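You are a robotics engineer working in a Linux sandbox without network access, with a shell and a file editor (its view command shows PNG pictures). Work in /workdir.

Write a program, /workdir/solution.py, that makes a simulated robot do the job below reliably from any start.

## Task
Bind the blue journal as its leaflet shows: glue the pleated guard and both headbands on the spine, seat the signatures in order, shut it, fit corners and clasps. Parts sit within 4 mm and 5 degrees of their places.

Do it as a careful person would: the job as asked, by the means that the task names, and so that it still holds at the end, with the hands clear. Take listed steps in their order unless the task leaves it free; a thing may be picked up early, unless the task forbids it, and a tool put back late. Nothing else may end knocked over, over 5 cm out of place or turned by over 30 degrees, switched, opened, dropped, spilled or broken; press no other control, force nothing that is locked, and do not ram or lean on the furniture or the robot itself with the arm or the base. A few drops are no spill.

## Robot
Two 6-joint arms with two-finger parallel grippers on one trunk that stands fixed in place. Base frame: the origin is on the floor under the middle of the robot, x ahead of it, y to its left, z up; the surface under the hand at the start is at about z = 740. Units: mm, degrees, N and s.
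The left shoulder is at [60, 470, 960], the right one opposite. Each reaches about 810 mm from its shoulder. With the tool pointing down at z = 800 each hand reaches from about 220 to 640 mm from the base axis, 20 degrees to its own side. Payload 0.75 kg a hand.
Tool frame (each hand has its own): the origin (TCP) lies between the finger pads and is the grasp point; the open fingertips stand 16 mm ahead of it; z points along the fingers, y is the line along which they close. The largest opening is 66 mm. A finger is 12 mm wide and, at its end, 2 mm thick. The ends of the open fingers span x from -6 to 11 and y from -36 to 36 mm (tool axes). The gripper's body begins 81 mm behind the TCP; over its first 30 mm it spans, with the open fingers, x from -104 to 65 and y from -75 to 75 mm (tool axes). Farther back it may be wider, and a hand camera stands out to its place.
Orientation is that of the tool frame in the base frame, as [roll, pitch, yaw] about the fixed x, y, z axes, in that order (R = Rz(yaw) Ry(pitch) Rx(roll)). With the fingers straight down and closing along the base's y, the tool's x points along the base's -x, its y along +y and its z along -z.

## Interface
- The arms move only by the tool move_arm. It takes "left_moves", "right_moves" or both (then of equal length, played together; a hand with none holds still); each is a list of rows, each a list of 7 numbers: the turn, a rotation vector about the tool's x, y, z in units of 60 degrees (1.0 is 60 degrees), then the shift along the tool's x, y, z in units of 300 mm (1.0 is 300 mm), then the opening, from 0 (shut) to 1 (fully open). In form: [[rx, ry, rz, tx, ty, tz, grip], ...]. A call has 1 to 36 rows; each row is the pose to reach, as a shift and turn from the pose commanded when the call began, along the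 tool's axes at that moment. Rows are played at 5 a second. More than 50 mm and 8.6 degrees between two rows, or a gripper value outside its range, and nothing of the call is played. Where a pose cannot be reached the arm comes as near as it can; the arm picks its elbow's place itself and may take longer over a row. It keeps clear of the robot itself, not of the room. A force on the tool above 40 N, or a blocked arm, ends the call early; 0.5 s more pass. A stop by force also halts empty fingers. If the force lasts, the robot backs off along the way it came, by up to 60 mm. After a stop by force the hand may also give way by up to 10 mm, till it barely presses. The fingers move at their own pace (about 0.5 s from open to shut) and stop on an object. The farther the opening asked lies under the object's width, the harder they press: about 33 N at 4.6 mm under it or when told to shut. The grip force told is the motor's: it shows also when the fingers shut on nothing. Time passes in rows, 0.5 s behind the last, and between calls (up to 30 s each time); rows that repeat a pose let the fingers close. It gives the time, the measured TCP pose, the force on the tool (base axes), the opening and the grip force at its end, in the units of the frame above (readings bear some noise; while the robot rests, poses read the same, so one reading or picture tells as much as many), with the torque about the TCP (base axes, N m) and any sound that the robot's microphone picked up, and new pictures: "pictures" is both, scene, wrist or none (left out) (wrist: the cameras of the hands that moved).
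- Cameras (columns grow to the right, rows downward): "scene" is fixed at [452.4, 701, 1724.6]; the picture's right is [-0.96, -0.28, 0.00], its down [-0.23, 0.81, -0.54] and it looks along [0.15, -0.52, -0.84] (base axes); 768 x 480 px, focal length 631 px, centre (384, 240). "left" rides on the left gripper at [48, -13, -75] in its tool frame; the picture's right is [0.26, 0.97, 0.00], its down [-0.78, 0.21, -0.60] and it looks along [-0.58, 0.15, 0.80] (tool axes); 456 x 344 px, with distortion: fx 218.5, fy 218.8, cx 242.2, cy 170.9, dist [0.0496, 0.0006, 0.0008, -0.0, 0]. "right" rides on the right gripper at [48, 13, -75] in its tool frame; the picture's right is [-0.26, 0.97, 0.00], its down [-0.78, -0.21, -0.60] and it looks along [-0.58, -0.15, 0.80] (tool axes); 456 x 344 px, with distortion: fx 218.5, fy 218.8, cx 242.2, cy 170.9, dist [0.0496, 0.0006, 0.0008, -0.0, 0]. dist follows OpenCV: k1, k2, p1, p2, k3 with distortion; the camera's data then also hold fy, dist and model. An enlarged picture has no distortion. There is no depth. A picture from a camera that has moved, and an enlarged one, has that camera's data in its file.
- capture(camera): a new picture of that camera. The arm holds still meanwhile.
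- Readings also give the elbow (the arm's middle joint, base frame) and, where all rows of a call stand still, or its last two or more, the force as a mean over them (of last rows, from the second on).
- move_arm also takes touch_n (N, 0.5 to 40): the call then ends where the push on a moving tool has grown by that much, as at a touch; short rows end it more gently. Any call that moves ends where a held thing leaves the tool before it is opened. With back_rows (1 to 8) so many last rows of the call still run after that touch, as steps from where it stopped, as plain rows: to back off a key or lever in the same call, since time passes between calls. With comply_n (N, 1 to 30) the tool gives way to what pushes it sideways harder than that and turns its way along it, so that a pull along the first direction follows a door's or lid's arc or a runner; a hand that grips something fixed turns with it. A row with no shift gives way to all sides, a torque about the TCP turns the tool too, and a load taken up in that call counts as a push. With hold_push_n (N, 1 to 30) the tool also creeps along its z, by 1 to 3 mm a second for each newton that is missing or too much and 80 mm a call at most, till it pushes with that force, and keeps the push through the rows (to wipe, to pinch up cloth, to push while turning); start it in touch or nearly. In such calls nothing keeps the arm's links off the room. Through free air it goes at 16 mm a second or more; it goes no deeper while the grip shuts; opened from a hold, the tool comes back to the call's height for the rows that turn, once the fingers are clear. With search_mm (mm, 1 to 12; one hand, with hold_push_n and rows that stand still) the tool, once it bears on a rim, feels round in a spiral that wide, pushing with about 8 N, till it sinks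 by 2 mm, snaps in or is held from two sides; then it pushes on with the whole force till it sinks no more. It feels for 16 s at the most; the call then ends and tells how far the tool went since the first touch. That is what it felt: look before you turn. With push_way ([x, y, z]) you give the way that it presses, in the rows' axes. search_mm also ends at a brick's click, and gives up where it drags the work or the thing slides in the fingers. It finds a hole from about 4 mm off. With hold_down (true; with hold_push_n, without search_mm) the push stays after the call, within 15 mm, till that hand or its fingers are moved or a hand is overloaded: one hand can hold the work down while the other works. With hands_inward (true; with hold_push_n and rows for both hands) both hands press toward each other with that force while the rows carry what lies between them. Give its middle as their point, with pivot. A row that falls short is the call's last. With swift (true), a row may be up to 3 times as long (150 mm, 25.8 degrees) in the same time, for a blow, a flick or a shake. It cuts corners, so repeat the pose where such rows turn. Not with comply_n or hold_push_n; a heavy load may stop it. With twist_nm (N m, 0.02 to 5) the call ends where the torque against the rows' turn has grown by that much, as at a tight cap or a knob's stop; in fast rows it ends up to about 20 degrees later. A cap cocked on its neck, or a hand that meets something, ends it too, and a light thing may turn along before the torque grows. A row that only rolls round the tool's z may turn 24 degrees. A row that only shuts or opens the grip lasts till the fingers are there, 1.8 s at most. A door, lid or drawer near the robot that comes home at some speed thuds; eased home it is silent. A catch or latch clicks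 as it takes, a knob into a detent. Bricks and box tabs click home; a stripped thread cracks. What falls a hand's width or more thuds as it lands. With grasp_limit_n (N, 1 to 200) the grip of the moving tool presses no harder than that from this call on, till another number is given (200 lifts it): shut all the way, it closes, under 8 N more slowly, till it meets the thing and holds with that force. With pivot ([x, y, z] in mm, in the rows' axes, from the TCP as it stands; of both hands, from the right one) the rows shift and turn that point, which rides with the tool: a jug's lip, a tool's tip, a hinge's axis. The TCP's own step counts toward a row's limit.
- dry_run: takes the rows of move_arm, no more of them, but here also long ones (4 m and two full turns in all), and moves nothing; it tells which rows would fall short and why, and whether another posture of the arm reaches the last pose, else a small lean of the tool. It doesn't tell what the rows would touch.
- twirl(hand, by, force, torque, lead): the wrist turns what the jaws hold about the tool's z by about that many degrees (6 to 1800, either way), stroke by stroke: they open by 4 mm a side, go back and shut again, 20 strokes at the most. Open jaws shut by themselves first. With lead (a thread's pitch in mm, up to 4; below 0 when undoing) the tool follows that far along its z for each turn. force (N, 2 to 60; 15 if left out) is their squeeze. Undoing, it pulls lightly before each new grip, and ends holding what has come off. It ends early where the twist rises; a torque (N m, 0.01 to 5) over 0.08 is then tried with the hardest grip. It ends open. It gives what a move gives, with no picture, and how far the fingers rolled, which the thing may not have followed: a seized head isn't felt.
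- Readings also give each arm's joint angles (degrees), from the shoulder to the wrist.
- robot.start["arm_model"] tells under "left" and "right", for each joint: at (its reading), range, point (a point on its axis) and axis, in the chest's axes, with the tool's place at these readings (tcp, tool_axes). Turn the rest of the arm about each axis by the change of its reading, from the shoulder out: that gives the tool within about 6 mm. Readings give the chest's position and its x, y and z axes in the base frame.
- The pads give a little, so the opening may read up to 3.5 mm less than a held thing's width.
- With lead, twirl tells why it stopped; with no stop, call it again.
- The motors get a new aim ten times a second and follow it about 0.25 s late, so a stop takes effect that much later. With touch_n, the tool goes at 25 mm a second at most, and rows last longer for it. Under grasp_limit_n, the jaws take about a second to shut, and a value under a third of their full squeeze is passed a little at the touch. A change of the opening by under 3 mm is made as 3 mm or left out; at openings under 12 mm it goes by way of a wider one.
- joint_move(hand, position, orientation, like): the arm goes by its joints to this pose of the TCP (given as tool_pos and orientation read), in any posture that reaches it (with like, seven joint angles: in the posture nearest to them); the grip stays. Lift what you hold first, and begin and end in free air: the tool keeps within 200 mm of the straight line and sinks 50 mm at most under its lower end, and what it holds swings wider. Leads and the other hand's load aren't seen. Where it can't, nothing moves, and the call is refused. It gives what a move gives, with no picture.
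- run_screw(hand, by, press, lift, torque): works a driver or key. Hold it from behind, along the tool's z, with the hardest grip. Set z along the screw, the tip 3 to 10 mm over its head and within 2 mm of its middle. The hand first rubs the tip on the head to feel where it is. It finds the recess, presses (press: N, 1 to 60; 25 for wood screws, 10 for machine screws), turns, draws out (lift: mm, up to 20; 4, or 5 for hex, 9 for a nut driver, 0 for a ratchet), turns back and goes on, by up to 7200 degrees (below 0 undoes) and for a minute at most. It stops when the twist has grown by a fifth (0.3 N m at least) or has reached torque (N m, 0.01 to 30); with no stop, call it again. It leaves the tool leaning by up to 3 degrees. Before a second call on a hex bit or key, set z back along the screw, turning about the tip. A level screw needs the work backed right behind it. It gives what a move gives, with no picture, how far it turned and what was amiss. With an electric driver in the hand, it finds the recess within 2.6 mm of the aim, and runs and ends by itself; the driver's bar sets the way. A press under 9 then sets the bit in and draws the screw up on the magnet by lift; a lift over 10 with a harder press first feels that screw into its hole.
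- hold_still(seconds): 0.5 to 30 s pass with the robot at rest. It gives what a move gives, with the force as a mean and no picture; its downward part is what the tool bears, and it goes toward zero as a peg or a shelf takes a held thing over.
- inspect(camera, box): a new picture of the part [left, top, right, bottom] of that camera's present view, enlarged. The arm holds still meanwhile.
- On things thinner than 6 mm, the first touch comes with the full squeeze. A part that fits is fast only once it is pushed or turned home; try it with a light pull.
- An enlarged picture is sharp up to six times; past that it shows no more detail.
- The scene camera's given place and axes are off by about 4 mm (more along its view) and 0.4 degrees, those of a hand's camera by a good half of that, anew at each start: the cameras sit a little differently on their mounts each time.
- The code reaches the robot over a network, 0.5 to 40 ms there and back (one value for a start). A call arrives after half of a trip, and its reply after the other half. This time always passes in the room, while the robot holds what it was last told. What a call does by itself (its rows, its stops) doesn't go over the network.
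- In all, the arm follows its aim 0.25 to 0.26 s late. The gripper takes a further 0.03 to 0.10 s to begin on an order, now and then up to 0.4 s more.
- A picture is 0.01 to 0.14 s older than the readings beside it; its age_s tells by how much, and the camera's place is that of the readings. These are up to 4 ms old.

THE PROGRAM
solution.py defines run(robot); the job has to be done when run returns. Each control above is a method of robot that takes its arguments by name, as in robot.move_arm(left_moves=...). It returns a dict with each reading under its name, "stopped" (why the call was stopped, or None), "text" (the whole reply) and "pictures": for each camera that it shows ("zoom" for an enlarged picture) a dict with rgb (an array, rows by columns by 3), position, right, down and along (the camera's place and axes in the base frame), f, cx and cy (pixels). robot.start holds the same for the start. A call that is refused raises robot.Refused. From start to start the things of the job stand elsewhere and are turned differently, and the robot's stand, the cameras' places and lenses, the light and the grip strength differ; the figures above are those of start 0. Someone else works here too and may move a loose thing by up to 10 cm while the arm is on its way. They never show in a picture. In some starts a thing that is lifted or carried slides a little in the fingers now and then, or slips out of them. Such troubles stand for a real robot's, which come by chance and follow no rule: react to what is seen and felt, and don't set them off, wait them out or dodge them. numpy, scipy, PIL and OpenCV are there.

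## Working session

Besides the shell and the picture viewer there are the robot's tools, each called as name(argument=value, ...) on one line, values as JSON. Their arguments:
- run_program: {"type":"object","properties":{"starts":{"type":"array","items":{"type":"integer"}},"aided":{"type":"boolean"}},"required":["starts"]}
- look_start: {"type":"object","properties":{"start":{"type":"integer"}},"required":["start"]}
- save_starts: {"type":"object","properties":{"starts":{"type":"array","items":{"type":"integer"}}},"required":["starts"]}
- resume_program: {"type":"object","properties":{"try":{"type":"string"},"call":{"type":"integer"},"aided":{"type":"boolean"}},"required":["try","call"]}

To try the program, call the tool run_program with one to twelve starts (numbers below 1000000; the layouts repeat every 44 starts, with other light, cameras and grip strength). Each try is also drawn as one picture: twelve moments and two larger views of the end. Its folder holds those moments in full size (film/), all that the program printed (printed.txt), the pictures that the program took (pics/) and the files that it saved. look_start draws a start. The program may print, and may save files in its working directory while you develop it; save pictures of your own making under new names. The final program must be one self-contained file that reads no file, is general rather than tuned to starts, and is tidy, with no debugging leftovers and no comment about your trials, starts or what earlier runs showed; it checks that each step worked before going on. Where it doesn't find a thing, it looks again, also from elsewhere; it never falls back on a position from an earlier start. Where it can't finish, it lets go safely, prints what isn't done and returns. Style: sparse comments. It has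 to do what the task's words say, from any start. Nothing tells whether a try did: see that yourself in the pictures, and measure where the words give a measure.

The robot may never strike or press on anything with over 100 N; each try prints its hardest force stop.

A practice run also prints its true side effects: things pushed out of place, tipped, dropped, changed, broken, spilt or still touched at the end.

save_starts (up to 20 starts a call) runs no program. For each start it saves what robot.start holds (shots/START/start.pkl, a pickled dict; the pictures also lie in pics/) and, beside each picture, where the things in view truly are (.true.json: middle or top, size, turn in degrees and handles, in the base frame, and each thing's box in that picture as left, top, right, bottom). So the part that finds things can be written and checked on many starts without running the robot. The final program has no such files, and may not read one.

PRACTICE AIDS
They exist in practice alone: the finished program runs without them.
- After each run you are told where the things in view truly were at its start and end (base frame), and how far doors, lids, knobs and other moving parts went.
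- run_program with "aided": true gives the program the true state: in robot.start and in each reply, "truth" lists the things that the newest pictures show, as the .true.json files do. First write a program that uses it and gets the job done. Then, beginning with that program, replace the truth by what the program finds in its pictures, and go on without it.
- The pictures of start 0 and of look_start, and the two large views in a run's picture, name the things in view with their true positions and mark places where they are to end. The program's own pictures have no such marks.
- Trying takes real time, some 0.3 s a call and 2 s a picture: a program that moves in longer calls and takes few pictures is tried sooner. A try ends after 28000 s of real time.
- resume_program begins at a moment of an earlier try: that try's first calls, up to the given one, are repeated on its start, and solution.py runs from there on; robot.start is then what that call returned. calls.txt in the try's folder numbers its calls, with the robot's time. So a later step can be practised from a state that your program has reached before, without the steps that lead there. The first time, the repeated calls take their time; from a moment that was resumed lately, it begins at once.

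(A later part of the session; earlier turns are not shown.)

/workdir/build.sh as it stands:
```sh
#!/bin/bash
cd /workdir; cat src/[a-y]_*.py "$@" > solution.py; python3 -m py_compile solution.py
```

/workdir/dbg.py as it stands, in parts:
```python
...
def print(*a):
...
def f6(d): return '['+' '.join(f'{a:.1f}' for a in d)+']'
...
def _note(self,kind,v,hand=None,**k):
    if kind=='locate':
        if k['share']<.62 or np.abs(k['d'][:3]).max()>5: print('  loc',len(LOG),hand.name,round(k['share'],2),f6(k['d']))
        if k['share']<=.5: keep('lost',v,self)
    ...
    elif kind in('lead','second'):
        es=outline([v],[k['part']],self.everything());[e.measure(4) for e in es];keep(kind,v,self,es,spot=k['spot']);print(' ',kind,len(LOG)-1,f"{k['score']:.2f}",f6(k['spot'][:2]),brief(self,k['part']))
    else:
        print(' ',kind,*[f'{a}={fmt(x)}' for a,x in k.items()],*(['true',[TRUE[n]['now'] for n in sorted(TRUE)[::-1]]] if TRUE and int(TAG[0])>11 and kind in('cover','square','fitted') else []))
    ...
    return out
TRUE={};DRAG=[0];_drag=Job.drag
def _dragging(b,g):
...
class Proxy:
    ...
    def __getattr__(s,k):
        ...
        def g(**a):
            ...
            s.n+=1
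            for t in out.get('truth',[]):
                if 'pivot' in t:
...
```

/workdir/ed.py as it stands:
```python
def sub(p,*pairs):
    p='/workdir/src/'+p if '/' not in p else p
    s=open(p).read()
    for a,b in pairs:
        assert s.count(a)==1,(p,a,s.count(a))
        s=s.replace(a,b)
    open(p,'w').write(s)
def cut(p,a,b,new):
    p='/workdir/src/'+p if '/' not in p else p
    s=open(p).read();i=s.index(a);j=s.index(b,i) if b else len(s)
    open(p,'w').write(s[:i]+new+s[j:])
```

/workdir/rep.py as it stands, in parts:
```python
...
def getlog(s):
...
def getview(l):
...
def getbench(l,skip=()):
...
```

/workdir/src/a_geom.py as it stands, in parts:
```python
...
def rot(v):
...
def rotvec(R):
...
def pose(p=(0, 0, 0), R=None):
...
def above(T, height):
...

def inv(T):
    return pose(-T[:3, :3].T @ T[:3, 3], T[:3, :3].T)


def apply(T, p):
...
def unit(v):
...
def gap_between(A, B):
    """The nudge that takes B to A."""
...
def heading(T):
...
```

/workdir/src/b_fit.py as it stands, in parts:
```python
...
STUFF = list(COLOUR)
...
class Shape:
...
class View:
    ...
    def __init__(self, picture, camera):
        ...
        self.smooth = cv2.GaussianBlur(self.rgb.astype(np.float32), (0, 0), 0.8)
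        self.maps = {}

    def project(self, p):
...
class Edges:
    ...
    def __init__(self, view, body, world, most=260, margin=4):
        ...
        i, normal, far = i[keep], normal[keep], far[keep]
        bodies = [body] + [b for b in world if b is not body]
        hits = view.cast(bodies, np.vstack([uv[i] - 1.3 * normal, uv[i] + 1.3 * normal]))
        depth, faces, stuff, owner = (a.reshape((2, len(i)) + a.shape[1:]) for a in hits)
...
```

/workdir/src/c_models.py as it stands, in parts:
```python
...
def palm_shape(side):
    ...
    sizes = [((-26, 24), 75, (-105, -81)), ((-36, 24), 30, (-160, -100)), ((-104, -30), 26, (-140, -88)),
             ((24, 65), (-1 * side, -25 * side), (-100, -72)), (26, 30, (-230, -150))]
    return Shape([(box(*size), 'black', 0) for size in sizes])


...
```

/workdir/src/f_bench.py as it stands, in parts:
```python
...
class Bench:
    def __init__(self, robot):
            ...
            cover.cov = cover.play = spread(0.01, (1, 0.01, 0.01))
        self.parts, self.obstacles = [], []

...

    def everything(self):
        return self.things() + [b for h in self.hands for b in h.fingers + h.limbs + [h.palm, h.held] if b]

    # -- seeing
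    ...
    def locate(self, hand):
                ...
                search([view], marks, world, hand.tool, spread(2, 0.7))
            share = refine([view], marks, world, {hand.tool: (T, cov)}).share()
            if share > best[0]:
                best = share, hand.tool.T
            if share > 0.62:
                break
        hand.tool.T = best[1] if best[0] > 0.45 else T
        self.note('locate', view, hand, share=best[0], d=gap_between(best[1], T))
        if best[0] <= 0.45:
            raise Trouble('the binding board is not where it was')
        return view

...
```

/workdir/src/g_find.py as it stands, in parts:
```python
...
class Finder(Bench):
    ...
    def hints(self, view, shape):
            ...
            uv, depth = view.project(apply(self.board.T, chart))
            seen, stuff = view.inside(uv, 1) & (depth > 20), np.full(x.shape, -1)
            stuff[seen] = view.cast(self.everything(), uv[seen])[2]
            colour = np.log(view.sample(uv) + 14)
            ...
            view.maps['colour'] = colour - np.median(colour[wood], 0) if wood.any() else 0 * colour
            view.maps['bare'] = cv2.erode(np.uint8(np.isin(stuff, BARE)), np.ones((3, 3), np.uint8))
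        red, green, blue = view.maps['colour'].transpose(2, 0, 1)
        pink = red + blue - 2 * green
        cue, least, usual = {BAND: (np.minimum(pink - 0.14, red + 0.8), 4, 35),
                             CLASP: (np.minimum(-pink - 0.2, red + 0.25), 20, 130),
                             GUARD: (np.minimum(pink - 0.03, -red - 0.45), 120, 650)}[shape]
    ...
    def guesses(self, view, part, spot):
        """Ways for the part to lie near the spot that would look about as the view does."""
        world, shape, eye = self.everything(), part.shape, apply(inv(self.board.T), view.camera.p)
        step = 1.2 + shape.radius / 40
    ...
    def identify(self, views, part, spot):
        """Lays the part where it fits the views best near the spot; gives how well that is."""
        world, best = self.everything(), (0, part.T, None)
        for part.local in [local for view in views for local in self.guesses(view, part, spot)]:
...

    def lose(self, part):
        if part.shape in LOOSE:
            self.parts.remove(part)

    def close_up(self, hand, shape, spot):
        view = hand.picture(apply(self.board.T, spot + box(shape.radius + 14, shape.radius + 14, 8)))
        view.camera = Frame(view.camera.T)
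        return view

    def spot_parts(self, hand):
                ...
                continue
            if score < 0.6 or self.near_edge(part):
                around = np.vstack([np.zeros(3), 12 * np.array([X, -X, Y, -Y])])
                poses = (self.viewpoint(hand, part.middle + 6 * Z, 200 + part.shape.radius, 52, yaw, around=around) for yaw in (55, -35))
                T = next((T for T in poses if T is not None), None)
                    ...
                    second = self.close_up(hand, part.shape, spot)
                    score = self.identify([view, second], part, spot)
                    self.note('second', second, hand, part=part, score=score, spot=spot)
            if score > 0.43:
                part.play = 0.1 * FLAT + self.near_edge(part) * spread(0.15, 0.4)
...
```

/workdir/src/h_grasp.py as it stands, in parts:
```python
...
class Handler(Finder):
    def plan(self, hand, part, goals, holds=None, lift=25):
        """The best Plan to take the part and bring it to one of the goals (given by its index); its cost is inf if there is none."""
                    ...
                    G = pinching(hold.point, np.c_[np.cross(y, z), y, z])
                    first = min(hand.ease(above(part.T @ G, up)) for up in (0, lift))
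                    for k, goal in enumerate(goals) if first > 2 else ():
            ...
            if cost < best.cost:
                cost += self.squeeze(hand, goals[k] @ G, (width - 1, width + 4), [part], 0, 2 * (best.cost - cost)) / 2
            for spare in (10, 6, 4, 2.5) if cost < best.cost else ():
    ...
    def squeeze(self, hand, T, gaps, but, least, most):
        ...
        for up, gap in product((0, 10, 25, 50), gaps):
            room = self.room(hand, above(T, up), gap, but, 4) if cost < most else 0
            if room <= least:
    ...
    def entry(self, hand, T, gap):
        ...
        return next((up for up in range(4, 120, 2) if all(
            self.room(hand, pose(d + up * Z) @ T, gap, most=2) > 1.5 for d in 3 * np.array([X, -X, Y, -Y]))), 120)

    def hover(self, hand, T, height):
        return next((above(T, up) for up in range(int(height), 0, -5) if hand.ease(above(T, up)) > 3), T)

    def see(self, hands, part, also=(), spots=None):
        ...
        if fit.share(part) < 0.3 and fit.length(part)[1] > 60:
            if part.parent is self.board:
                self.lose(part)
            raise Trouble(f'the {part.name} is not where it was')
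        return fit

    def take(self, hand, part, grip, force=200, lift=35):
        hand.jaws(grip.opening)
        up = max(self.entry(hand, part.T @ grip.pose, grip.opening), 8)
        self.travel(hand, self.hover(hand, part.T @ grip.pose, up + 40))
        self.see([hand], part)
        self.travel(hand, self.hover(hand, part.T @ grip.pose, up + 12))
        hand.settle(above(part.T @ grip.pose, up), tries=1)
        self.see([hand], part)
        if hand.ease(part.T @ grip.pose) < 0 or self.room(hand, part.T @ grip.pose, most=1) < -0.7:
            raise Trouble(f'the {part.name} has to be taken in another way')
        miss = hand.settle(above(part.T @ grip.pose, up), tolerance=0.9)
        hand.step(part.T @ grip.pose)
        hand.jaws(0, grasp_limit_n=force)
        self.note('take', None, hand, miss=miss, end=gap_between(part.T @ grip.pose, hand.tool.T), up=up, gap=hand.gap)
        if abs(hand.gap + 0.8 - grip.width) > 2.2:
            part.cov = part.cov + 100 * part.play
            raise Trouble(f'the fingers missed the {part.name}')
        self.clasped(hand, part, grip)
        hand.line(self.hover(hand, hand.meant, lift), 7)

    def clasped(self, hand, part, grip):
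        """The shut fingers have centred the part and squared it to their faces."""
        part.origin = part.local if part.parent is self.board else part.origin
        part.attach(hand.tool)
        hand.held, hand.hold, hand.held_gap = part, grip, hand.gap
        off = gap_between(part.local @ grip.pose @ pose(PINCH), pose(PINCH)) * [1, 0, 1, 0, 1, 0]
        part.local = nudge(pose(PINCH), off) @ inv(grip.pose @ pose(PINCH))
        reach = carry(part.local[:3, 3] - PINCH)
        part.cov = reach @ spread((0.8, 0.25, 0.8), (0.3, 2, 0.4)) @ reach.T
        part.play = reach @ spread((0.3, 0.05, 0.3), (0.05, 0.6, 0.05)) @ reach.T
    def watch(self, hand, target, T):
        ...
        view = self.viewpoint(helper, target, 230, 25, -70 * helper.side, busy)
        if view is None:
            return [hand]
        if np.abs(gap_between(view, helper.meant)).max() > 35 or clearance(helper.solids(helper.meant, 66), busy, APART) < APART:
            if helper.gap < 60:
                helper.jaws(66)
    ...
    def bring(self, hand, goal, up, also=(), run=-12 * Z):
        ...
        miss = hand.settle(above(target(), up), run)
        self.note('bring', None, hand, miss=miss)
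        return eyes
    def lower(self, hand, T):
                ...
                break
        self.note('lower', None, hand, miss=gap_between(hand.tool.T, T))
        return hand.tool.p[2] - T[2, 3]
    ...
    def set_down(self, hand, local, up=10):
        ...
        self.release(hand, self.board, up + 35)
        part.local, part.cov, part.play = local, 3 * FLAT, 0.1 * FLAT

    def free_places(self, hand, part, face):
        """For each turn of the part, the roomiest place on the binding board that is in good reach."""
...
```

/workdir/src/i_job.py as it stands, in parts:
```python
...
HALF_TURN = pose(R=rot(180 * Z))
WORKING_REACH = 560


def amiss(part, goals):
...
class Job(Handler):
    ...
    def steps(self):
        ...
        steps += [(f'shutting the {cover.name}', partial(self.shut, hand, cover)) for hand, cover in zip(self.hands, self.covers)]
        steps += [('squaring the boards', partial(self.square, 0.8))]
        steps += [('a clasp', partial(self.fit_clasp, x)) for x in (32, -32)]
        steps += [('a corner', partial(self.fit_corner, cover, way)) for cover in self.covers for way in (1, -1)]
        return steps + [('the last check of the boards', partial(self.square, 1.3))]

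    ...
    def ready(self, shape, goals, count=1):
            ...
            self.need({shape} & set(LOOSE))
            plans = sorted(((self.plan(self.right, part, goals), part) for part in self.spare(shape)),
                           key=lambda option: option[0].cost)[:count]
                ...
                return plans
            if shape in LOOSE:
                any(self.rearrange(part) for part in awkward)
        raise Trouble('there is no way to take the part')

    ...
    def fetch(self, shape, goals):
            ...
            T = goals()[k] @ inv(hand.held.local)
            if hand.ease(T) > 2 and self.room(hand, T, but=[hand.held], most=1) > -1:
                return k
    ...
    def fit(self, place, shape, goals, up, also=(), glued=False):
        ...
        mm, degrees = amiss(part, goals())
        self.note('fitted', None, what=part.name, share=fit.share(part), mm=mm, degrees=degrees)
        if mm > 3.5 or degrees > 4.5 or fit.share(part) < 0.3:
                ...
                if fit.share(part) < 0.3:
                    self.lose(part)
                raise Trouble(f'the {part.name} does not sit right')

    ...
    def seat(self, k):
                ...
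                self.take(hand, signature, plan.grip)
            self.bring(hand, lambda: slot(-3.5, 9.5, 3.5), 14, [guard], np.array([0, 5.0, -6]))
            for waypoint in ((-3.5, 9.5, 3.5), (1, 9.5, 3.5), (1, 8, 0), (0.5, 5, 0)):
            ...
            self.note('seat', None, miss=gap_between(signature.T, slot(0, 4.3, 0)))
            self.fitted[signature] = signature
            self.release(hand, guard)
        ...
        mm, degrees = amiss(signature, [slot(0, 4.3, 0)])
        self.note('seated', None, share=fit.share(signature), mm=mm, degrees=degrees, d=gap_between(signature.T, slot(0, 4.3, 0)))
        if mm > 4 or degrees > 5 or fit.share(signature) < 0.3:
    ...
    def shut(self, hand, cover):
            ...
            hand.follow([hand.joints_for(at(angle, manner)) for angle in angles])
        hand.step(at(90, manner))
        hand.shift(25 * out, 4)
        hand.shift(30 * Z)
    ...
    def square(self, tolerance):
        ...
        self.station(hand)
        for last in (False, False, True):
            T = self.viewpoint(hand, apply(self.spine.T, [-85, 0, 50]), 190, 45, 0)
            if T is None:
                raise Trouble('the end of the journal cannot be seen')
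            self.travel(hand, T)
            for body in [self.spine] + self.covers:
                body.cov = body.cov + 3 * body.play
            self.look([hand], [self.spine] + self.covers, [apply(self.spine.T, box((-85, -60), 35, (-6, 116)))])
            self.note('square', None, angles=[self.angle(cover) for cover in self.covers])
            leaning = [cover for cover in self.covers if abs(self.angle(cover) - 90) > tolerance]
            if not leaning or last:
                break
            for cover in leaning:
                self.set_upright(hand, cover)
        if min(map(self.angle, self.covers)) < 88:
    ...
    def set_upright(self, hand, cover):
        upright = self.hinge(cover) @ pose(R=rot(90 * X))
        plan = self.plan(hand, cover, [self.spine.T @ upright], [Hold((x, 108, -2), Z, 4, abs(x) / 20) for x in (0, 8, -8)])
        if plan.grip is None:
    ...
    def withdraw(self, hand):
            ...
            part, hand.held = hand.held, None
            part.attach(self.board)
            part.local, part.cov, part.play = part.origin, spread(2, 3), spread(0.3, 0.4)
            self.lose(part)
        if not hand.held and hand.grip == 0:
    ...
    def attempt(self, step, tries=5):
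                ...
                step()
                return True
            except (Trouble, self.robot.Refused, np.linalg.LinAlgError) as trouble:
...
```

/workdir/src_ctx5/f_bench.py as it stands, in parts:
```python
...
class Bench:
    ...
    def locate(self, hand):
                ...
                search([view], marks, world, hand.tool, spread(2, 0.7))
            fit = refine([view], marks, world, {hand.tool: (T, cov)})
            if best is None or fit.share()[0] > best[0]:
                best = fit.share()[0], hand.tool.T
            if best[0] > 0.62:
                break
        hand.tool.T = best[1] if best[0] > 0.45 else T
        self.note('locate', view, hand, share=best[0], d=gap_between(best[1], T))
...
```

```bash
cd /workdir
cat > /tmp/p.py <<'EOF'
from ed import *
sub('a_geom.py',("""def inv(T):""",'''def over(T, height):
    """A tool's pose drawn upward in the plane of its fingers."""
    return pose(height * unit(Z - T[2, 1] * T[:3, 1])) @ T


def inv(T):'''))
sub('b_fit.py',("""        self.maps = {}
""","""        self.maps, self.blinds = {}, []
"""),("[b for b in world if b is not body]\n","[b for b in world if b is not body] + view.blinds\n"))
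sub('c_models.py',("(-100, -72)), (26, 30","(-100, -72)), ((40, 76), (-1 * side, -25 * side), (-141, -100)),\n             (26, 30"),
("LIMB = ","TRUNK = Shape([(box((-200, 140), 600, (600, 872)), 'black', 0)], 50)\nLIMB = "))
sub('f_bench.py',("self.parts, self.obstacles = [], []","self.parts, self.obstacles = [], [Body('trunk', TRUNK)]"),
("""    def everything(self):
        return self.things() + [b for h in self.hands for b in h.fingers + h.limbs + [h.palm, h.held] if b]
""","""    def arms(self):
        return [b for h in self.hands for b in h.fingers + h.limbs + [h.palm, h.held] if b]

    def everything(self):
        return self.things() + self.arms()
"""),
("""            share = refine([view], marks, world, {hand.tool: (T, cov)}).share()
            if share > best[0]:
                best = share, hand.tool.T
            if share > 0.62:
                break
""","""            fit = refine([view], marks, world, {hand.tool: (T, cov)})
            if fit.share() > best[0]:
                best = fit.share(), hand.tool.T
            if fit.share() > 0.62:
                break
"""),
("share=best[0], d=","share=best[0], n=fit.length()[1], d="),
("        if best[0] <= 0.45:\n","        if best[0] <= 0.45 and fit.length()[1] > 500:\n"))
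sub('g_find.py',
("""            seen, stuff = view.inside(uv, 1) & (depth > 20), np.full(x.shape, -1)
""","""            near = np.linalg.norm(apply(self.board.T, chart) - view.camera.p, axis=-1) < 520
            seen, stuff = view.inside(uv, 1) & (depth > 20) & near, np.full(x.shape, -1)
"""),
("""            view.maps['bare'] = cv2.erode(np.uint8(np.isin(stuff, BARE)), np.ones((3, 3), np.uint8))
""","""            for key, kinds in (('bare', BARE), ('dull', BARE[:2])):
                view.maps[key] = cv2.erode(np.uint8(np.isin(stuff, kinds)), np.ones((3, 3), np.uint8))
"""),
("""        cue, least, usual = {BAND: (np.minimum(pink - 0.14, red + 0.8), 4, 35),
""","""        white = np.minimum(blue - red - 0.15, red + 0.3) * view.maps['dull']
        cue, least, usual = {BAND: (np.maximum(np.minimum(pink - 0.14, red + 0.8), white), 4, 35),
"""),
("world, shape, eye = self.everything(), part","world, shape, eye = self.things(), part"),
("world, best = self.everything(), (0","world, best = self.things(), (0"),
("""        view.camera = Frame(view.camera.T)
""","""        view.camera, view.blinds = Frame(view.camera.T), [Body(b.name, b.shape, b.T) for b in self.arms()]
"""),
("""            if score < 0.6 or self.near_edge(part):
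""","""            least = 0.6
            if score < least or self.near_edge(part):
"""),
("for yaw in (55, -35))","for yaw in sides)"),
("""                poses = (self""","""                seen_from = np.degrees(np.arctan2(*(part.middle - view.camera.p)[1::-1]))
                sides = sorted((70, -45, 15), key=lambda yaw: -min(abs(yaw - seen_from), 70))
                poses = (self"""),
("""                    score = self.identify([view, second], part, spot)
""","""                    score, least = self.identify([view, second], part, spot), 0.43
"""),
("score > 0.43","score > least"))
sub('h_grasp.py',
("def plan(self, hand, part, goals, holds=None, lift=25):","def plan(self, hand, part, goals, holds=None, lift=25, yielding=()):"),
("(width - 1, width + 4), [part], 0,","(width - 1, width + 4), [part, *yielding], 0,"),
("hand.ease(above(part.T @ G, up))","hand.ease(over(part.T @ G, up))"),
("self.room(hand, above(T, up), gap, but, 4)","self.room(hand, over(T, up), gap, but, 4)"),
("pose(d + up * Z) @ T, gap","pose(d) @ over(T, up), gap"),
("next((above(T, up) for up in range(int(height), 0, -5) if hand.ease(above(T, up)) > 3), T)","next((over(T, up) for up in range(int(height), 0, -5) if hand.ease(over(T, up)) > 3), T)"),
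("""            if part.parent is self.board:
                self.lose(part)
            raise Trouble(f'the {part.name} is not""","""            raise Trouble(f'the {part.name} is not"""),
("""        if view is None:
            return [hand]
        if np.abs(gap_between(view, helper.meant)).max() > 35 or clearance""","""        if view is None:
            return [hand]
        elsewhere = (np.abs(gap_between(view, helper.meant)) > [30, 30, 30, 7, 7, 7]).any()
        if elsewhere or clearance"""),
("""                self.see([hand], part)
                return True""","""                return True"""))
cut('h_grasp.py',"    def take(self","    def clasped",'''    def take(self, hand, part, grip, force=200, lift=35):
        try:
            self.reach_for(hand, part, grip)
            hand.jaws(0, grasp_limit_n=force)
            self.note('take', None, hand, part=part, end=gap_between(part.T @ grip.pose, hand.tool.T), gap=hand.gap)
            if abs(hand.gap + 0.8 - grip.width) > 2.2:
                raise Trouble(f'the fingers missed the {part.name}')
        except Trouble:
            self.doubt(part)
            raise
        self.clasped(hand, part, grip)
        hand.line(self.hover(hand, hand.meant, lift), 7)

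    def reach_for(self, hand, part, grip):
        at = lambda up: over(part.T @ grip.pose, up)
        hand.jaws(grip.opening)
        up = max(self.entry(hand, at(0), grip.opening), 8)
        self.travel(hand, self.hover(hand, at(0), up + 40))
        self.see([hand], part)
        self.travel(hand, self.hover(hand, at(0), up + 12))
        run = (at(0) - at(12))[:3, 3]
        hand.settle(at(up), run, tries=1)
        self.see([hand], part)
        if hand.ease(at(0)) < 0 or self.room(hand, at(0), most=1) < -0.7:
            raise Trouble(f'the {part.name} has to be taken in another way')
        hand.settle(at(up), run, 0.9)
        hand.step(at(0))

''')
sub('g_find.py',("""    def lose(self, part):
        if part.shape in LOOSE:
            self.parts.remove(part)
""",'''    def doubt(self, part):
        """A loose part will be sought anew; another one will be looked for round where it was."""
        if part.shape in LOOSE and part.parent is self.board:
            self.parts.remove(part)
        else:
            part.cov = part.cov + 100 * part.play
'''))
sub('h_grasp.py',("                self.lose(part)","                self.doubt(part)"),
("        part.local, part.cov, part.play = local, 3 * FLAT, 0.1 * FLAT\n","        part.local, part.cov, part.play = local, 3 * FLAT, 0.1 * FLAT\n        self.check_on(hand, part)\n"),
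("    def take(self",'''    def check_on(self, hand, part):
        try:
            self.see([hand], part)
        except Trouble:
            self.doubt(part)
            raise

    def take(self'''))
sub('i_job.py',
("            self.lose(part)\n        if not hand.held","            self.doubt(part)\n        if not hand.held"),
("""                    self.lose(part)
                raise""","""                    part.attach(self.board)
                    self.doubt(part)
                raise"""),
("self.plan(self.right, part, goals), part)","self.plan(self.right, part, goals, yielding=self.covers * (shape is CLASP)), part)"),
("""            if shape in LOOSE:
                any(self.rearrange(part) for part in awkward)
""","""            if shape in LOOSE and not any(self.rearrange(part) for part in awkward) and limit > 6:
                self.doubt(awkward[0])
"""),
("self.room(hand, T, but=[hand.held], most=1) > -1:","self.room(hand, T, but=[hand.held] + self.covers, most=1) > -1:"),
("rot(90 * X))\n        plan","rot(SHUT * X))\n        plan"),
("abs(self.angle(cover) - 90) > tolerance","abs(self.angle(cover) - SHUT) > tolerance"),
("WORKING_REACH = 560\n","WORKING_REACH = 560\nSHUT = 90.3\n"),
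("        hand.step(at(90, manner))\n","        hand.step(at(SHUT + 0.3, manner))\n"),
("partial(self.square, 0.8)","partial(self.square, 0.9)"),("partial(self.square, 1.3)","partial(self.square, 1.2)"))
cut('i_job.py',"            self.bring(hand, lambda: slot(-3.5","            self.fitted[signature] = signature","""            for last in (False, False, True):
                self.bring(hand, lambda: slot(-3.5, 9.5, 3.5), 14, [guard] * (k == 0), np.array([0, 5.0, -6]))
                for waypoint in ((-3.5, 9.5, 3.5), (1, 9.5, 3.5), (1, 8, 0), (0.5, 5, 0)):
                    hand.step(slot(*waypoint) @ inv(signature.local))
                    blocked = hand.tool.p[2] - hand.meant[2, 3] > 4
                    if blocked:
                        break
                self.note('seat', None, part=signature, miss=gap_between(signature.T, slot(0, 4.3, 0)))
                if not blocked:
                    break
                hand.shift(25 * Z, 6)
                if last:
                    raise Trouble(f'the {signature.name} does not go in')
""")
sub('i_job.py',("self.note('fitted', None, what=part.name,","self.note('fitted', None, part=part,"),("self.note('seated', None,","self.note('seated', None, part=signature,"))
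sub('h_grasp.py',("self.note('bring', None, hand, miss=miss)","self.note('bring', None, hand, part=part, miss=miss)"),("self.note('lower', None, hand,","self.note('lower', None, hand, part=hand.held,"))
sub('./dbg.py',("""    else:
        print(' ',kind,""","""    else:
        p=k.pop('part',None)
        if p:
            k['what']=p.name.split()[-1]
            near=[t for t in LATEST if p.name.split()[-1] in t['name'] and np.linalg.norm(t['centre']-p.middle)<25]
            if near:
                t=min(near,key=lambda t:np.linalg.norm(t['centre']-p.middle));k['est']=f"{f6(p.middle)}{f6(rotvec(p.R@rot(-heading(p.T)*Z))[:2])}";k['true']=f"{f6(t['centre'])}y{t['yaw']:.0f}T{t['tilt']}"
        print(' ',kind,"""),
("""            for t in out.get('truth',[]):""","""            if out.get('truth'): LATEST[:]=out['truth']
            for t in out.get('truth',[]):"""),("TRUE={};","TRUE={};LATEST=[];"),
("round(k['share'],2),f6(k['d']))","round(k['share'],2),int(k['n']),f6(k['d']))"),
("es=outline([v],[k['part']],self.everything())","es=outline([v],[k['part']],self.things())"))
EOF
python3 /tmp/p.py && ./build.sh dbg.py
cat > t42.py <<'EOF'
exec(open('rep.py').read())
for s in(9,2,14,17,4,1):
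  L=getlog(f'runs/034_start{s}')
  for i,l in enumerate(L[:16]):
    if ':1:look' in l['name'] and l['pic']['f']<230:
        b=getbench(l,['headband']);v=getview(l);print(s,i,[tuple(np.round(h[:2]).astype(int).tolist()) for h in b.hints(v,BAND)])
EOF
python3 t42.py
```

```text
9 2 [(8, -321), (135, -263), (115, -239), (115, -175), (115, -204)]
9 6 [(-89, -215), (115, -224), (8, -322), (-91, -182), (-140, -175)]
9 10 [(-200, -30)]
9 12 [(139, -266)]
9 13 [(8, -318), (133, -266), (114, -118)]
9 15 [(-188, -142), (-158, 1), (-188, -166)]
2 2 [(10, -247), (91, -196), (15, -198), (130, -297), (114, -193)]
2 6 [(131, -295), (281, -368)]
2 8 [(9, -247), (112, 14), (111, -151), (89, -203), (6, -320)]
2 10 [(10, -249), (7, -297), (-141, -179), (130, -297), (-147, -75)]
2 13 [(-139, -119), (17, -241), (-90, -186), (9, -191), (-143, -64)]
2 15 [(11, -251), (89, -198), (14, -180), (-41, -173), (110, 128)]
14 2 [(-36, -406), (115, -203)]
14 6 [(108, -118), (-120, -364), (109, -223), (-37, -415), (-158, -350)]
14 8 [(114, -111), (-123, -370), (115, -250), (-37, -406), (114, -52)]
14 12 [(-33, -411), (7, -327)]
14 14 [(2, -377), (-115, -364), (-32, -411)]
17 2 [(115, -215), (127, -250), (115, -292)]
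17 5 [(130, -248), (118, -158)]
17 7 [(-157, -316), (127, -251), (113, -164), (112, -42), (115, -284)]
17 11 [(108, -171), (-228, 6), (-200, -82), (-136, -122)]
17 13 [(-154, -313), (106, -171)]
17 15 [(126, -251), (116, -212), (118, -234), (118, -190)]
4 2 [(34, -256), (-3, -300), (-86, -186)]
4 7 [(35, -252), (-1, -297), (112, -96), (115, -28), (112, -135)]
4 9 [(282, -334)]
4 11 [(34, -256), (-2, -301), (-93, -179), (114, -120), (112, -46)]
4 14 [(108, -271), (-152, -259), (3, -300), (-223, -118), (36, -253)]
1 2 [(10, -400), (-30, -401), (114, -187), (115, -214), (-40, -164)]
1 7 [(-29, -401), (10, -399), (110, -216), (109, -116), (112, -338)]
1 9 [(-30, -402), (9, -400), (112, -126), (35, -159), (54, -164)]
1 11 [(-30, -400), (-92, -179), (112, -175), (-197, -48), (113, -101)]
1 14 [(8, -404), (111, -104), (-31, -400)]
```

```bash
cd /workdir; python3 - <<'EOF'
from ed import *
sub('g_find.py',("('dull', BARE[:2])","('mat', [STUFF.index('mat')])"),("view.maps['dull']","view.maps['mat']"))
EOF
python3 t42.py | tr '\n' ';' | sed 's/, /,/g'; cat > x.py <<'EOF'
LAST[0]=6
EOF
./build.sh dbg.py x.py
```

```text
9 2 [(8,-321),(135,-263)];9 6 [(8,-322),(133,-263)];9 10 [(-200,-30)];9 12 [(139,-266)];9 13 [(8,-318),(133,-266)];9 15 [(-188,-142),(-188,-166)];2 2 [(10,-247),(130,-297)];2 6 [(131,-295),(281,-368)];2 8 [(9,-248),(125,-290)];2 10 [(11,-246),(130,-297),(79,-18),(85,-98),(-176,-134)];2 13 [(15,-242),(-167,-100),(-158,-107),(-152,-86),(-182,-118)];2 15 [(10,-250)];14 2 [(-36,-406)];14 6 [(-120,-364),(-37,-415)];14 8 [(-123,-370),(-37,-406)];14 12 [(-33,-411)];14 14 [(-115,-364),(-32,-411)];17 2 [(131,-250)];17 5 [(132,-248)];17 7 [(-157,-316),(130,-251),(-197,-126)];17 11 [(-228,6),(-200,-82)];17 13 [(-154,-313)];17 15 [(130,-251)];4 2 [(34,-255),(-3,-300)];4 7 [(35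,-252),(-2,-297)];4 9 [(282,-334)];4 11 [(34,-256),(-2,-301)];4 14 [(38,-254),(3,-300),(-223,-118),(-220,-150)];1 2 [(-30,-401),(10,-401)];1 7 [(-30,-401),(10,-399),(259,-221),(18,-179)];1 9 [(-30,-402),(9,-400),(35,-159),(54,-164),(18,-155)];1 11 [(-30,-401),(-197,-48),(-197,-132),(-197,-185)];1 14 [(8,-404),(-31,-400)];
```

run_program(starts=[2,9,14,17], aided=true)

```text
start 2: the program ran to its end; ended at 636 s after 497 calls; force stops 0; side effects: none; picture: runs/036_start2/film.png
truly, at the start (base frame, mm): pleated guard middle [336.0, -61.0, 757.0], turned -177.0 degrees; striped headband middle [630.0, -282.0, 754.0], turned 166.0 degrees; striped headband middle [510.0, -234.0, 756.0], turned 59.0 degrees; red tabbed signature middle [492.0, 289.0, 800.0], turned -90.0 degrees; yellow tabbed signature middle [492.0, 213.0, 800.0], turned -90.0 degrees; green tabbed signature middle [492.0, 365.0, 800.0], turned -90.0 degrees; blue tabbed signature middle [492.0, 251.0, 800.0], turned -90.0 degrees; purple tabbed signature middle [492.0, 327.0, 800.0], turned -90.0 degrees; brass corner middle [441.0, -270.0, 776.0], turned -90.0 degrees; brass corner middle [373.0, -270.0, 776.0], turned 90.0 degrees; brass corner middle [441.0, -330.0, 776.0], turned -90.0 degrees; brass corner middle [373.0, -330.0, 776.0], turned 90.0 degrees; brass clasp middle [407.0, -185.0, 760.0], turned -86.0 degrees; brass clasp middle [357.0, -185.0, 760.0], turned -95.0 degrees; case back board middle [502.0, -64.0, 772.0], turned to -0.0 degrees (shut 90.0, open 0.0); blue journal case middle [502.0, 15.0, 772.0], turned -90.0 degrees
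truly, at the end (base frame, mm): pleated guard middle [501.0, 13.0, 784.0], turned 90.0 degrees; striped headband middle [421.0, 15.0, 782.0], turned -90.0 degrees; striped headband middle [583.0, 15.0, 782.0], turned 90.0 degrees; red tabbed signature middle [492.0, 289.0, 800.0], turned -90.0 degrees; yellow tabbed signature middle [492.0, 213.0, 800.0], turned -90.0 degrees; green tabbed signature middle [495.0, 366.0, 800.0], turned -90.0 degrees; blue tabbed signature middle [492.0, 251.0, 800.0], turned -90.0 degrees; purple tabbed signature middle [492.0, 324.0, 800.0], turned -90.0 degrees; brass corner middle [441.0, -270.0, 776.0], turned -90.0 degrees; brass corner middle [372.0, -270.0, 776.0], turned 90.0 degrees; brass corner middle [440.0, -330.0, 776.0], turned -90.0 degrees; brass corner middle [371.0, -330.0, 776.0], turned 90.0 degrees; brass clasp middle [406.0, -185.0, 760.0], turned -86.0 degrees; brass clasp middle [460.0, -186.0, 760.0], turned -91.0 degrees; case front board middle [501.0, 93.0, 772.0], turned to -0.0 degrees (shut 90.0, open 0.0); nozzle glue bottle middle [566.0, -321.0, 813.0], turned -90.0 degrees
truly, parts that move: case back board turns from 90 (shut) to 0 (open) degrees: -0 at the start, -0 to -0 on the way, -0 at the end; case front board turns from 90 (shut) to 0 (open) degrees: -0 at the start, -0 to -0 on the way, -0 at the end
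The journal is bound.

start 9: the program ran to its end; ended at 710 s after 523 calls; force stops 0; side effects: none; picture: runs/036_start9/film.png
truly, at the start (base frame, mm): pleated guard middle [477.0, -70.0, 757.0], turned -88.0 degrees; striped headband middle [594.0, -148.0, 744.0], turned -126.0 degrees; striped headband middle [459.0, -204.0, 756.0], turned 90.0 degrees; red tabbed signature middle [442.0, 389.0, 800.0], turned -90.0 degrees; yellow tabbed signature middle [442.0, 313.0, 800.0], turned -90.0 degrees; green tabbed signature middle [442.0, 465.0, 800.0], turned -90.0 degrees; blue tabbed signature middle [442.0, 351.0, 800.0], turned -90.0 degrees; purple tabbed signature middle [442.0, 427.0, 800.0], turned -90.0 degrees; brass corner middle [391.0, -170.0, 776.0], turned -90.0 degrees; brass corner middle [323.0, -170.0, 776.0], turned 90.0 degrees; brass corner middle [391.0, -230.0, 776.0], turned -90.0 degrees; brass corner middle [323.0, -230.0, 776.0], turned 90.0 degrees; brass clasp middle [357.0, -85.0, 760.0], turned -86.0 degrees; brass clasp middle [307.0, -85.0, 760.0], turned -95.0 degrees; case back board middle [452.0, 36.0, 772.0], turned to -0.0 degrees (shut 90.0, open 0.0); case front board middle [452.0, 194.0, 772.0], turned to -0.0 degrees (shut 90.0, open 0.0)
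truly, at the end (base frame, mm): pleated guard middle [456.0, 113.0, 784.0], turned -90.0 degrees; striped headband middle [342.0, 113.0, 752.0], turned 90.0 degrees; striped headband middle [537.0, 113.0, 782.0], turned 90.0 degrees; red tabbed signature middle [444.0, 389.0, 800.0], turned -90.0 degrees; yellow tabbed signature middle [444.0, 313.0, 800.0], turned -90.0 degrees; green tabbed signature middle [445.0, 467.0, 800.0], turned -90.0 degrees; blue tabbed signature middle [444.0, 351.0, 800.0], turned -90.0 degrees; purple tabbed signature middle [444.0, 424.0, 800.0], turned -90.0 degrees; brass corner middle [394.0, -170.0, 776.0], turned -90.0 degrees; brass corner middle [325.0, -170.0, 776.0], turned 90.0 degrees; brass corner middle [394.0, -230.0, 776.0], turned -90.0 degrees; brass corner middle [325.0, -230.0, 776.0], turned 90.0 degrees; brass clasp middle [359.0, -85.0, 760.0], turned -86.0 degrees; brass clasp middle [309.0, -85.0, 760.0], turned -95.0 degrees; nozzle glue bottle middle [519.0, -220.0, 813.0], turned -89.0 degrees; case front board middle [455.0, 192.0, 772.0], turned to -0.0 degrees (shut 90.0, open 0.0)
truly, parts that move: case back board turns from 90 (shut) to 0 (open) degrees: -0 at the start, -0 to -0 on the way, -0 at the end; case front board turns from 90 (shut) to 0 (open) degrees: -0 at the start, -0 to -0 on the way, -0 at the end
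Not done: the headband is not quite in its place

start 14: the program ran to its end; ended at 856 s after 530 calls; force stops 1, the hardest at 40 N; side effects: none; picture: runs/036_start14/film.png
truly, at the start (base frame, mm): pleated guard middle [477.0, -70.0, 757.0], turned -88.0 degrees; striped headband middle [332.0, -253.0, 756.0], turned -174.0 degrees; striped headband middle [419.0, -295.0, 744.0], turned -33.0 degrees; red tabbed signature middle [442.0, 389.0, 800.0], turned -90.0 degrees; yellow tabbed signature middle [442.0, 313.0, 800.0], turned -90.0 degrees; green tabbed signature middle [442.0, 465.0, 800.0], turned -90.0 degrees; blue tabbed signature middle [442.0, 351.0, 800.0], turned -90.0 degrees; purple tabbed signature middle [442.0, 427.0, 800.0], turned -90.0 degrees; brass corner middle [391.0, -170.0, 776.0], turned -90.0 degrees; brass corner middle [323.0, -170.0, 776.0], turned 90.0 degrees; brass corner middle [391.0, -230.0, 776.0], turned -90.0 degrees; brass corner middle [323.0, -230.0, 776.0], turned 90.0 degrees; brass clasp middle [357.0, -85.0, 760.0], turned -86.0 degrees; brass clasp middle [307.0, -85.0, 760.0], turned -95.0 degrees; case back board middle [452.0, 36.0, 772.0], turned to -0.0 degrees (shut 90.0, open 0.0); blue journal case middle [452.0, 115.0, 772.0], turned -90.0 degrees
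truly, at the end (base frame, mm): pleated guard middle [455.0, 118.0, 784.0], turned -90.0 degrees; striped headband middle [371.0, 117.0, 782.0], turned 91.0 degrees; striped headband middle [536.0, 117.0, 782.0], turned 90.0 degrees; red tabbed signature middle [443.0, 393.0, 800.0], turned -90.0 degrees; yellow tabbed signature middle [443.0, 317.0, 800.0], turned -90.0 degrees; green tabbed signature middle [443.0, 469.0, 800.0], turned -90.0 degrees; blue tabbed signature middle [443.0, 355.0, 800.0], turned -90.0 degrees; purple tabbed signature middle [443.0, 427.0, 800.0], turned -90.0 degrees; brass corner middle [393.0, -167.0, 776.0], turned -90.0 degrees; brass corner middle [324.0, -167.0, 776.0], turned 90.0 degrees; brass corner middle [393.0, -227.0, 776.0], turned -90.0 degrees; brass corner middle [324.0, -227.0, 776.0], turned 90.0 degrees; brass clasp middle [358.0, -82.0, 760.0], turned -86.0 degrees; brass clasp middle [308.0, -82.0, 760.0], turned -95.0 degrees; nozzle glue bottle middle [518.0, -217.0, 813.0], turned -88.0 degrees; case front board middle [453.0, 197.0, 772.0], turned to -0.0 degrees (shut 90.0, open 0.0)
truly, parts that move: case back board turns from 90 (shut) to 0 (open) degrees: -0 at the start, -0 to -0 on the way, -0 at the end; case front board turns from 90 (shut) to 0 (open) degrees: -0 at the start, -0 to -0 on the way, -0 at the end
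The journal is bound.

start 17: the program ran to its end; ended at 1519 s after 965 calls; force stops 0; side effects: none; picture: runs/036_start17/film.png
truly, at the start (base frame, mm): pleated guard middle [362.0, -33.0, 757.0], turned 166.0 degrees; striped headband middle [344.0, -301.0, 756.0], turned -161.0 degrees; striped headband middle [627.0, -236.0, 755.0], turned 180.0 degrees; red tabbed signature middle [492.0, 289.0, 800.0], turned -90.0 degrees; yellow tabbed signature middle [492.0, 213.0, 800.0], turned -90.0 degrees; green tabbed signature middle [492.0, 365.0, 800.0], turned -90.0 degrees; blue tabbed signature middle [492.0, 251.0, 800.0], turned -90.0 degrees; purple tabbed signature middle [492.0, 327.0, 800.0], turned -90.0 degrees; brass corner middle [441.0, -270.0, 776.0], turned -90.0 degrees; brass corner middle [373.0, -270.0, 776.0], turned 90.0 degrees; brass corner middle [441.0, -330.0, 776.0], turned -90.0 degrees; brass corner middle [373.0, -330.0, 776.0], turned 90.0 degrees; brass clasp middle [530.0, -178.0, 760.0], turned 164.0 degrees; brass clasp middle [357.0, -185.0, 760.0], turned -95.0 degrees; case front board middle [502.0, 94.0, 772.0], turned to -0.0 degrees (shut 90.0, open 0.0); blue journal case middle [502.0, 15.0, 772.0], turned -90.0 degrees
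truly, at the end (base frame, mm): pleated guard middle [502.0, 15.0, 785.0], turned -90.0 degrees; striped headband middle [449.0, -206.0, 766.0], turned 3.0 degrees; striped headband middle [511.0, -243.0, 756.0], turned 152.0 degrees; red tabbed signature middle [491.0, 290.0, 800.0], turned -90.0 degrees; yellow tabbed signature middle [491.0, 214.0, 800.0], turned -90.0 degrees; green tabbed signature middle [493.0, 368.0, 801.0], turned -90.0 degrees; blue tabbed signature middle [491.0, 252.0, 800.0], turned -90.0 degrees; purple tabbed signature middle [491.0, 326.0, 800.0], turned -90.0 degrees; brass corner middle [440.0, -269.0, 776.0], turned -90.0 degrees; brass corner middle [371.0, -269.0, 776.0], turned 90.0 degrees; brass corner middle [440.0, -329.0, 776.0], turned -90.0 degrees; brass corner middle [371.0, -329.0, 776.0], turned 90.0 degrees; brass clasp middle [529.0, -177.0, 760.0], turned 164.0 degrees; brass clasp middle [425.0, -191.0, 760.0], turned -91.0 degrees; case front board middle [501.0, 95.0, 772.0], turned to -0.0 degrees (shut 90.0, open 0.0); nozzle glue bottle middle [566.0, -319.0, 813.0], turned -90.0 degrees
truly, parts that move: case front board turns from 90 (shut) to 0 (open) degrees: -0 at the start, -0 to -0 on the way, -0 at the end; case back board turns from 90 (shut) to 0 (open) degrees: -0 at the start, -0 to -0 on the way, -0 at the end
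Not done: a headband; a headband
```

```bash
cd /workdir; for s in 2 9 14 17; do echo S$s; ./lg $s '==|Trouble|>>|plan|take|lower|fitted|bring' 175 '== 4 ' | sed -E 's/ what=[a-z ]+ / /; s/ call .*clock/ t/; s/move_arm stopped in row . .right hand.: the force on the tool changed by as much as was asked/touch/' | head -24; done
```

```text
S2
== 4 the pleated guard t 421 cpu 68
  plan n=245 cost=4.05 awk=2.70 slants=[10.0 10.0] at=[0 0 9.0] open=42.40
  take end=[-0.1 -0.6 0.6 0.1 0.2 0] gap=36.70 est=[254.9 -81.8 757.5][0 0] true=[259.0 -80.0 758.0]y0T0
  bring miss=[0.3 0.4 -0.1 0.2 -0.1 0] est=[384.2 0.8 789.7][-0.2 0.1] true=[389.0 3.0 791.0]y89T0
  >> 353 touch
  lower miss=[-0.9 -0.9 -1.3 -0.5 0.3 0.2] est=[383.7 0.2 782.3][-0.5 0.3] true=[388.0 2.0 784.0]y90T0
  fitted share=0.72 mm=2.96 degrees=4.15 est=[384.0 -1.0 782.1][-4.1 0.4] true=[388.0 2.0 784.0]y90T0
== 5 a headband t 467 cpu 74
  plan n=457 cost=11.72 awk=2.38 slants=[25.0 25.0] at=[-4.0 0 15.0] open=56
  plan n=576 cost=11.72 awk=2.69 slants=[25.0 25.0] at=[-4.0 0 15.0] open=56
  take end=[-2.6 -0.9 -0.1 0 0.4 -0.2] gap=34.70 est=[392.3 -247.6 756.1][-0.2 -0.4] true=[397.0 -244.0 756.0]y59T0
  bring miss=[0 0.4 0 0 -0.2 0.2] est=[466.7 0.6 803.1][0 0.3] true=[471.0 2.0 803.0]y89T7
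  >> 406 touch
  lower miss=[0.1 0.2 1.3 -0.3 -0.1 0.2] est=[466.9 1.1 783.3][-0.3 -0.1] true=[471.0 2.0 783.0]y90T7
  fitted share=0.64 mm=0.33 degrees=2.07 est=[466.7 0.9 782.2][1.1 -1.7] true=[470.0 2.0 782.0]y90T2
== 6 a headband t 526 cpu 84
  plan n=1012 cost=3.22 awk=1.60 slants=[10.0 10.0] at=[2.0 0 10.0] open=56
  take end=[0.8 0.8 1.3 0.3 -0.2 -0.1] gap=34.70 est=[484.2 -229.2 756.0][0 0] true=[487.0 -229.0 756.0]y-120T0
  bring miss=[0.1 0.1 0.5 0.1 -0.4 0] est=[302.5 0.7 802.5][-0.1 0.4] true=[308.0 3.0 802.0]y-90T3
  >> 448 touch
  lower miss=[0.2 0.5 0.1 0.2 -0.2 0] est=[302.9 1.3 782.2][0.1 -0.2] true=[308.0 3.0 782.0]y-90T2
  fitted share=0.72 mm=2 degrees=0.41 est=[303.2 1.3 780.9][0.3 0.2] true=[308.0 3.0 782.0]y-90T2
== end clock 636 cpu 94
S9
== 4 the pleated guard t 478 cpu 81
  plan n=308 cost=2.32 awk=1.90 slants=[5.0 5.0] at=[0 0 9.0] open=57.40
  take end=[0.3 -1.0 0.2 0.2 0.2 -0.2] gap=36.30 est=[390.2 -184.2 757.5][0 0] true=[388.0 -189.0 757.0]y-88T0
  bring miss=[-0.2 0.1 0.1 0.1 0.1 0] est=[365.3 1.5 789.5][-0.1 -0.1] true=[365.0 -5.0 790.0]y-90T0
  >> 383 touch
  lower miss=[-0.2 -0.2 -0.7 -0.1 -0.2 0] est=[364.9 1.4 782.9][-0.1 -0.2] true=[364.0 -5.0 784.0]y-90T0
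  fitted share=0.77 mm=0.16 degrees=0.60 est=[365.2 0.4 783.5][0.2 -0.2] true=[364.0 -7.0 784.0]y-90T0
== 5 a headband t 535 cpu 89
  plan n=629 cost=10.35 awk=4.35 slants=[10.0 10.0] at=[4.0 0 15.0] open=56
  plan n=671 cost=15.20 awk=3.32 slants=[30.0 30.0] at=[-4.0 0 15.0] open=56
  take end=[0.7 -0.2 0.4 0.2 0.1 0] gap=34.80 est=[373.4 -269.9 756.0][0 0] true=[371.0 -276.0 756.0]y90T0
  bring miss=[-0.2 -0.3 -0.5 -0.4 0.2 0] est=[448.6 -0.2 803.6][0.4 -0.3] true=[446.0 -6.0 803.0]y90T2
  >> 424 touch
  lower miss=[-0.3 -0.2 1.0 0 -0.2 -0.1] est=[448.1 -0.8 783.1][0 -0.2] true=[446.0 -7.0 782.0]y90T2
  fitted share=0.69 mm=0.54 degrees=0.78 est=[447.9 -1.2 782.6][0 -0.8] true=[446.0 -7.0 782.0]y90T2
== 6 a headband t 584 cpu 102
  plan n=1227 cost=5.40 awk=3.08 slants=[25.0 25.0] at=[2.0 0 10.0] open=56
  take end=[-1.9 -1.5 -0.6 0 0.2 -0.2] gap=34.80 est=[466.8 -257.8 756.0][0 0] true=[465.0 -262.0 756.0]y60T0
  bring miss=[-0.2 0.1 0.1 0.1 -0.1 0.1] est=[283.5 -1.4 803.0][-0.1 0.1] true=[283.0 -7.0 802.0]y90T8
  >> 469 touch
  lower miss=[-0.4 0.5 0.7 -0.1 0.1 0.1] est=[282.9 -0.8 782.7][-0.1 0.1] true=[282.0 -6.0 782.0]y90T8
  fitted share=0.36 mm=8.82 degrees=19.24 what=headband
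== end clock 710 cpu 119
S14
== 4 the pleated guard t 612 cpu 220
  plan n=289 cost=2.57 awk=1.73 slants=[5.0 5.0] at=[0 0 9.0] open=57.40
  take end=[0.8 0.1 0.8 0.3 0.1 -0.1] gap=36.60 est=[388.6 -186.6 757.5][0 0] true=[387.0 -185.0 757.0]y-88T0
  bring miss=[-0.3 0 0.1 -0.1 0.2 0] est=[365.9 -0.1 789.5][0.1 -0.2] true=[365.0 0 790.0]y-90T1
  >> 370 touch
  lower miss=[-0.4 0.4 0.1 -0.1 -0.2 0.2] est=[365.2 0.2 783.7][-0.1 -0.2] true=[364.0 0 784.0]y-90T1
  fitted share=0.73 mm=0.46 degrees=1.04 est=[365.4 0.2 783.6][0.8 -0.4] true=[364.0 0 784.0]y-90T1
== 5 a headband t 664 cpu 227
  plan n=575 cost=10.07 awk=4.27 slants=[20.0 20.0] at=[4.0 0 15.0] open=56
  plan n=660 cost=10.07 awk=1.88 slants=[20.1 20.0] at=[4.0 0 15.0] open=56
  take end=[0.8 2.2 1.8 0.5 -0.1 0.2] gap=34.60 est=[382.0 -265.1 756.2][-0.2 -0.2] true=[377.0 -266.0 756.0]y31T0
  bring miss=[0.3 -0.3 0.1 0.1 -0.1 0.2] est=[447.9 -1.4 803.0][-0.1 0.1] true=[445.0 -1.0 802.0]y89T7
  >> 423 touch
  lower miss=[-0.3 -0.1 0.5 -0.1 -0.1 0] est=[447.9 -1.8 782.5][-0.2 -0.1] true=[445.0 -2.0 782.0]y89T7
  fitted share=0.56 mm=0.49 degrees=4.42 est=[448.3 -2.1 782.3][0.2 4.3] true=[445.0 -2.0 782.0]y89T7
== 6 a headband t 729 cpu 237
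  plan n=1132 cost=6.10 awk=3.85 slants=[25.0 25.0] at=[-2.0 0 10.0] open=56
  take end=[-2.9 -0.1 0.2 0.2 0.3 0.1] gap=34.60 est=[244.3 -368.7 756.2][0.2 0] true=[244.0 -367.0 756.0]y-173T0
  bring miss=[0.4 0 -0.1 0.2 0.1 -0.3] est=[283.7 -0.6 803.2][-0.2 -0.1] true=[281.0 0 803.0]y90T8
  >> 473 touch
  lower miss=[-0.7 -0.4 0.9 -0.3 -0.2 0.2] est=[283.5 -1.0 783.0][-0.3 -0.2] true=[281.0 0 782.0]y90T8
  fitted share=0.74 mm=1.02 degrees=2.37 est=[283.9 -1.0 781.2][-1.1 2.1] true=[281.0 0 782.0]y90T8
== end clock 856 cpu 249
S17
== 4 the pleated guard t 989 cpu 331
  plan n=113 cost=3.92 awk=2.47 slants=[10.1 9.9] at=[0 0 9.0] open=57.40
  take end=[0.7 -0.9 -0.1 -0.1 0.1 -0.2] gap=36.80 est=[245.7 -45.2 755.7][-1.5 0.2] true=[247.0 -39.0 758.0]y166T0
  bring miss=[0.6 0.7 0.5 0.2 0.1 0.1] est=[385.1 -2.0 789.1][-0.3 0] true=[387.0 7.0 791.0]y-90T1
  >> 670 touch
  lower miss=[0.3 -0.4 0.2 -0.1 -0.1 0.1] est=[385.9 -1.6 783.9][-0.2 0] true=[388.0 7.0 785.0]y-90T1
  fitted share=0.72 mm=1.07 degrees=1.19 est=[385.0 -1.7 784.4][-0.2 -1.0] true=[388.0 7.0 785.0]y-90T1
== 5 a headband t 1062 cpu 339
  plan n=447
  plan n=264 cost=19 awk=5.66 slants=[25.0 24.9] at=[-4.0 0 15.0] open=56
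  at see:1393 < reach_for:1425 < take:1405 < fetch:1700 < fit:1750 < fit_band:1793
Trouble: the headband is not where it was
== 5 a headband t 1101 cpu 347
Trouble: a headband is not to be found
== 5 a headband t 1194 cpu 368
Trouble: a headband is not to be found
== 5 a headband t 1278 cpu 386
Trouble: a headband is not to be found
== 5 a headband t 1361 cpu 404
Trouble: a headband is not to be found
== end clock 1519 cpu 430
```

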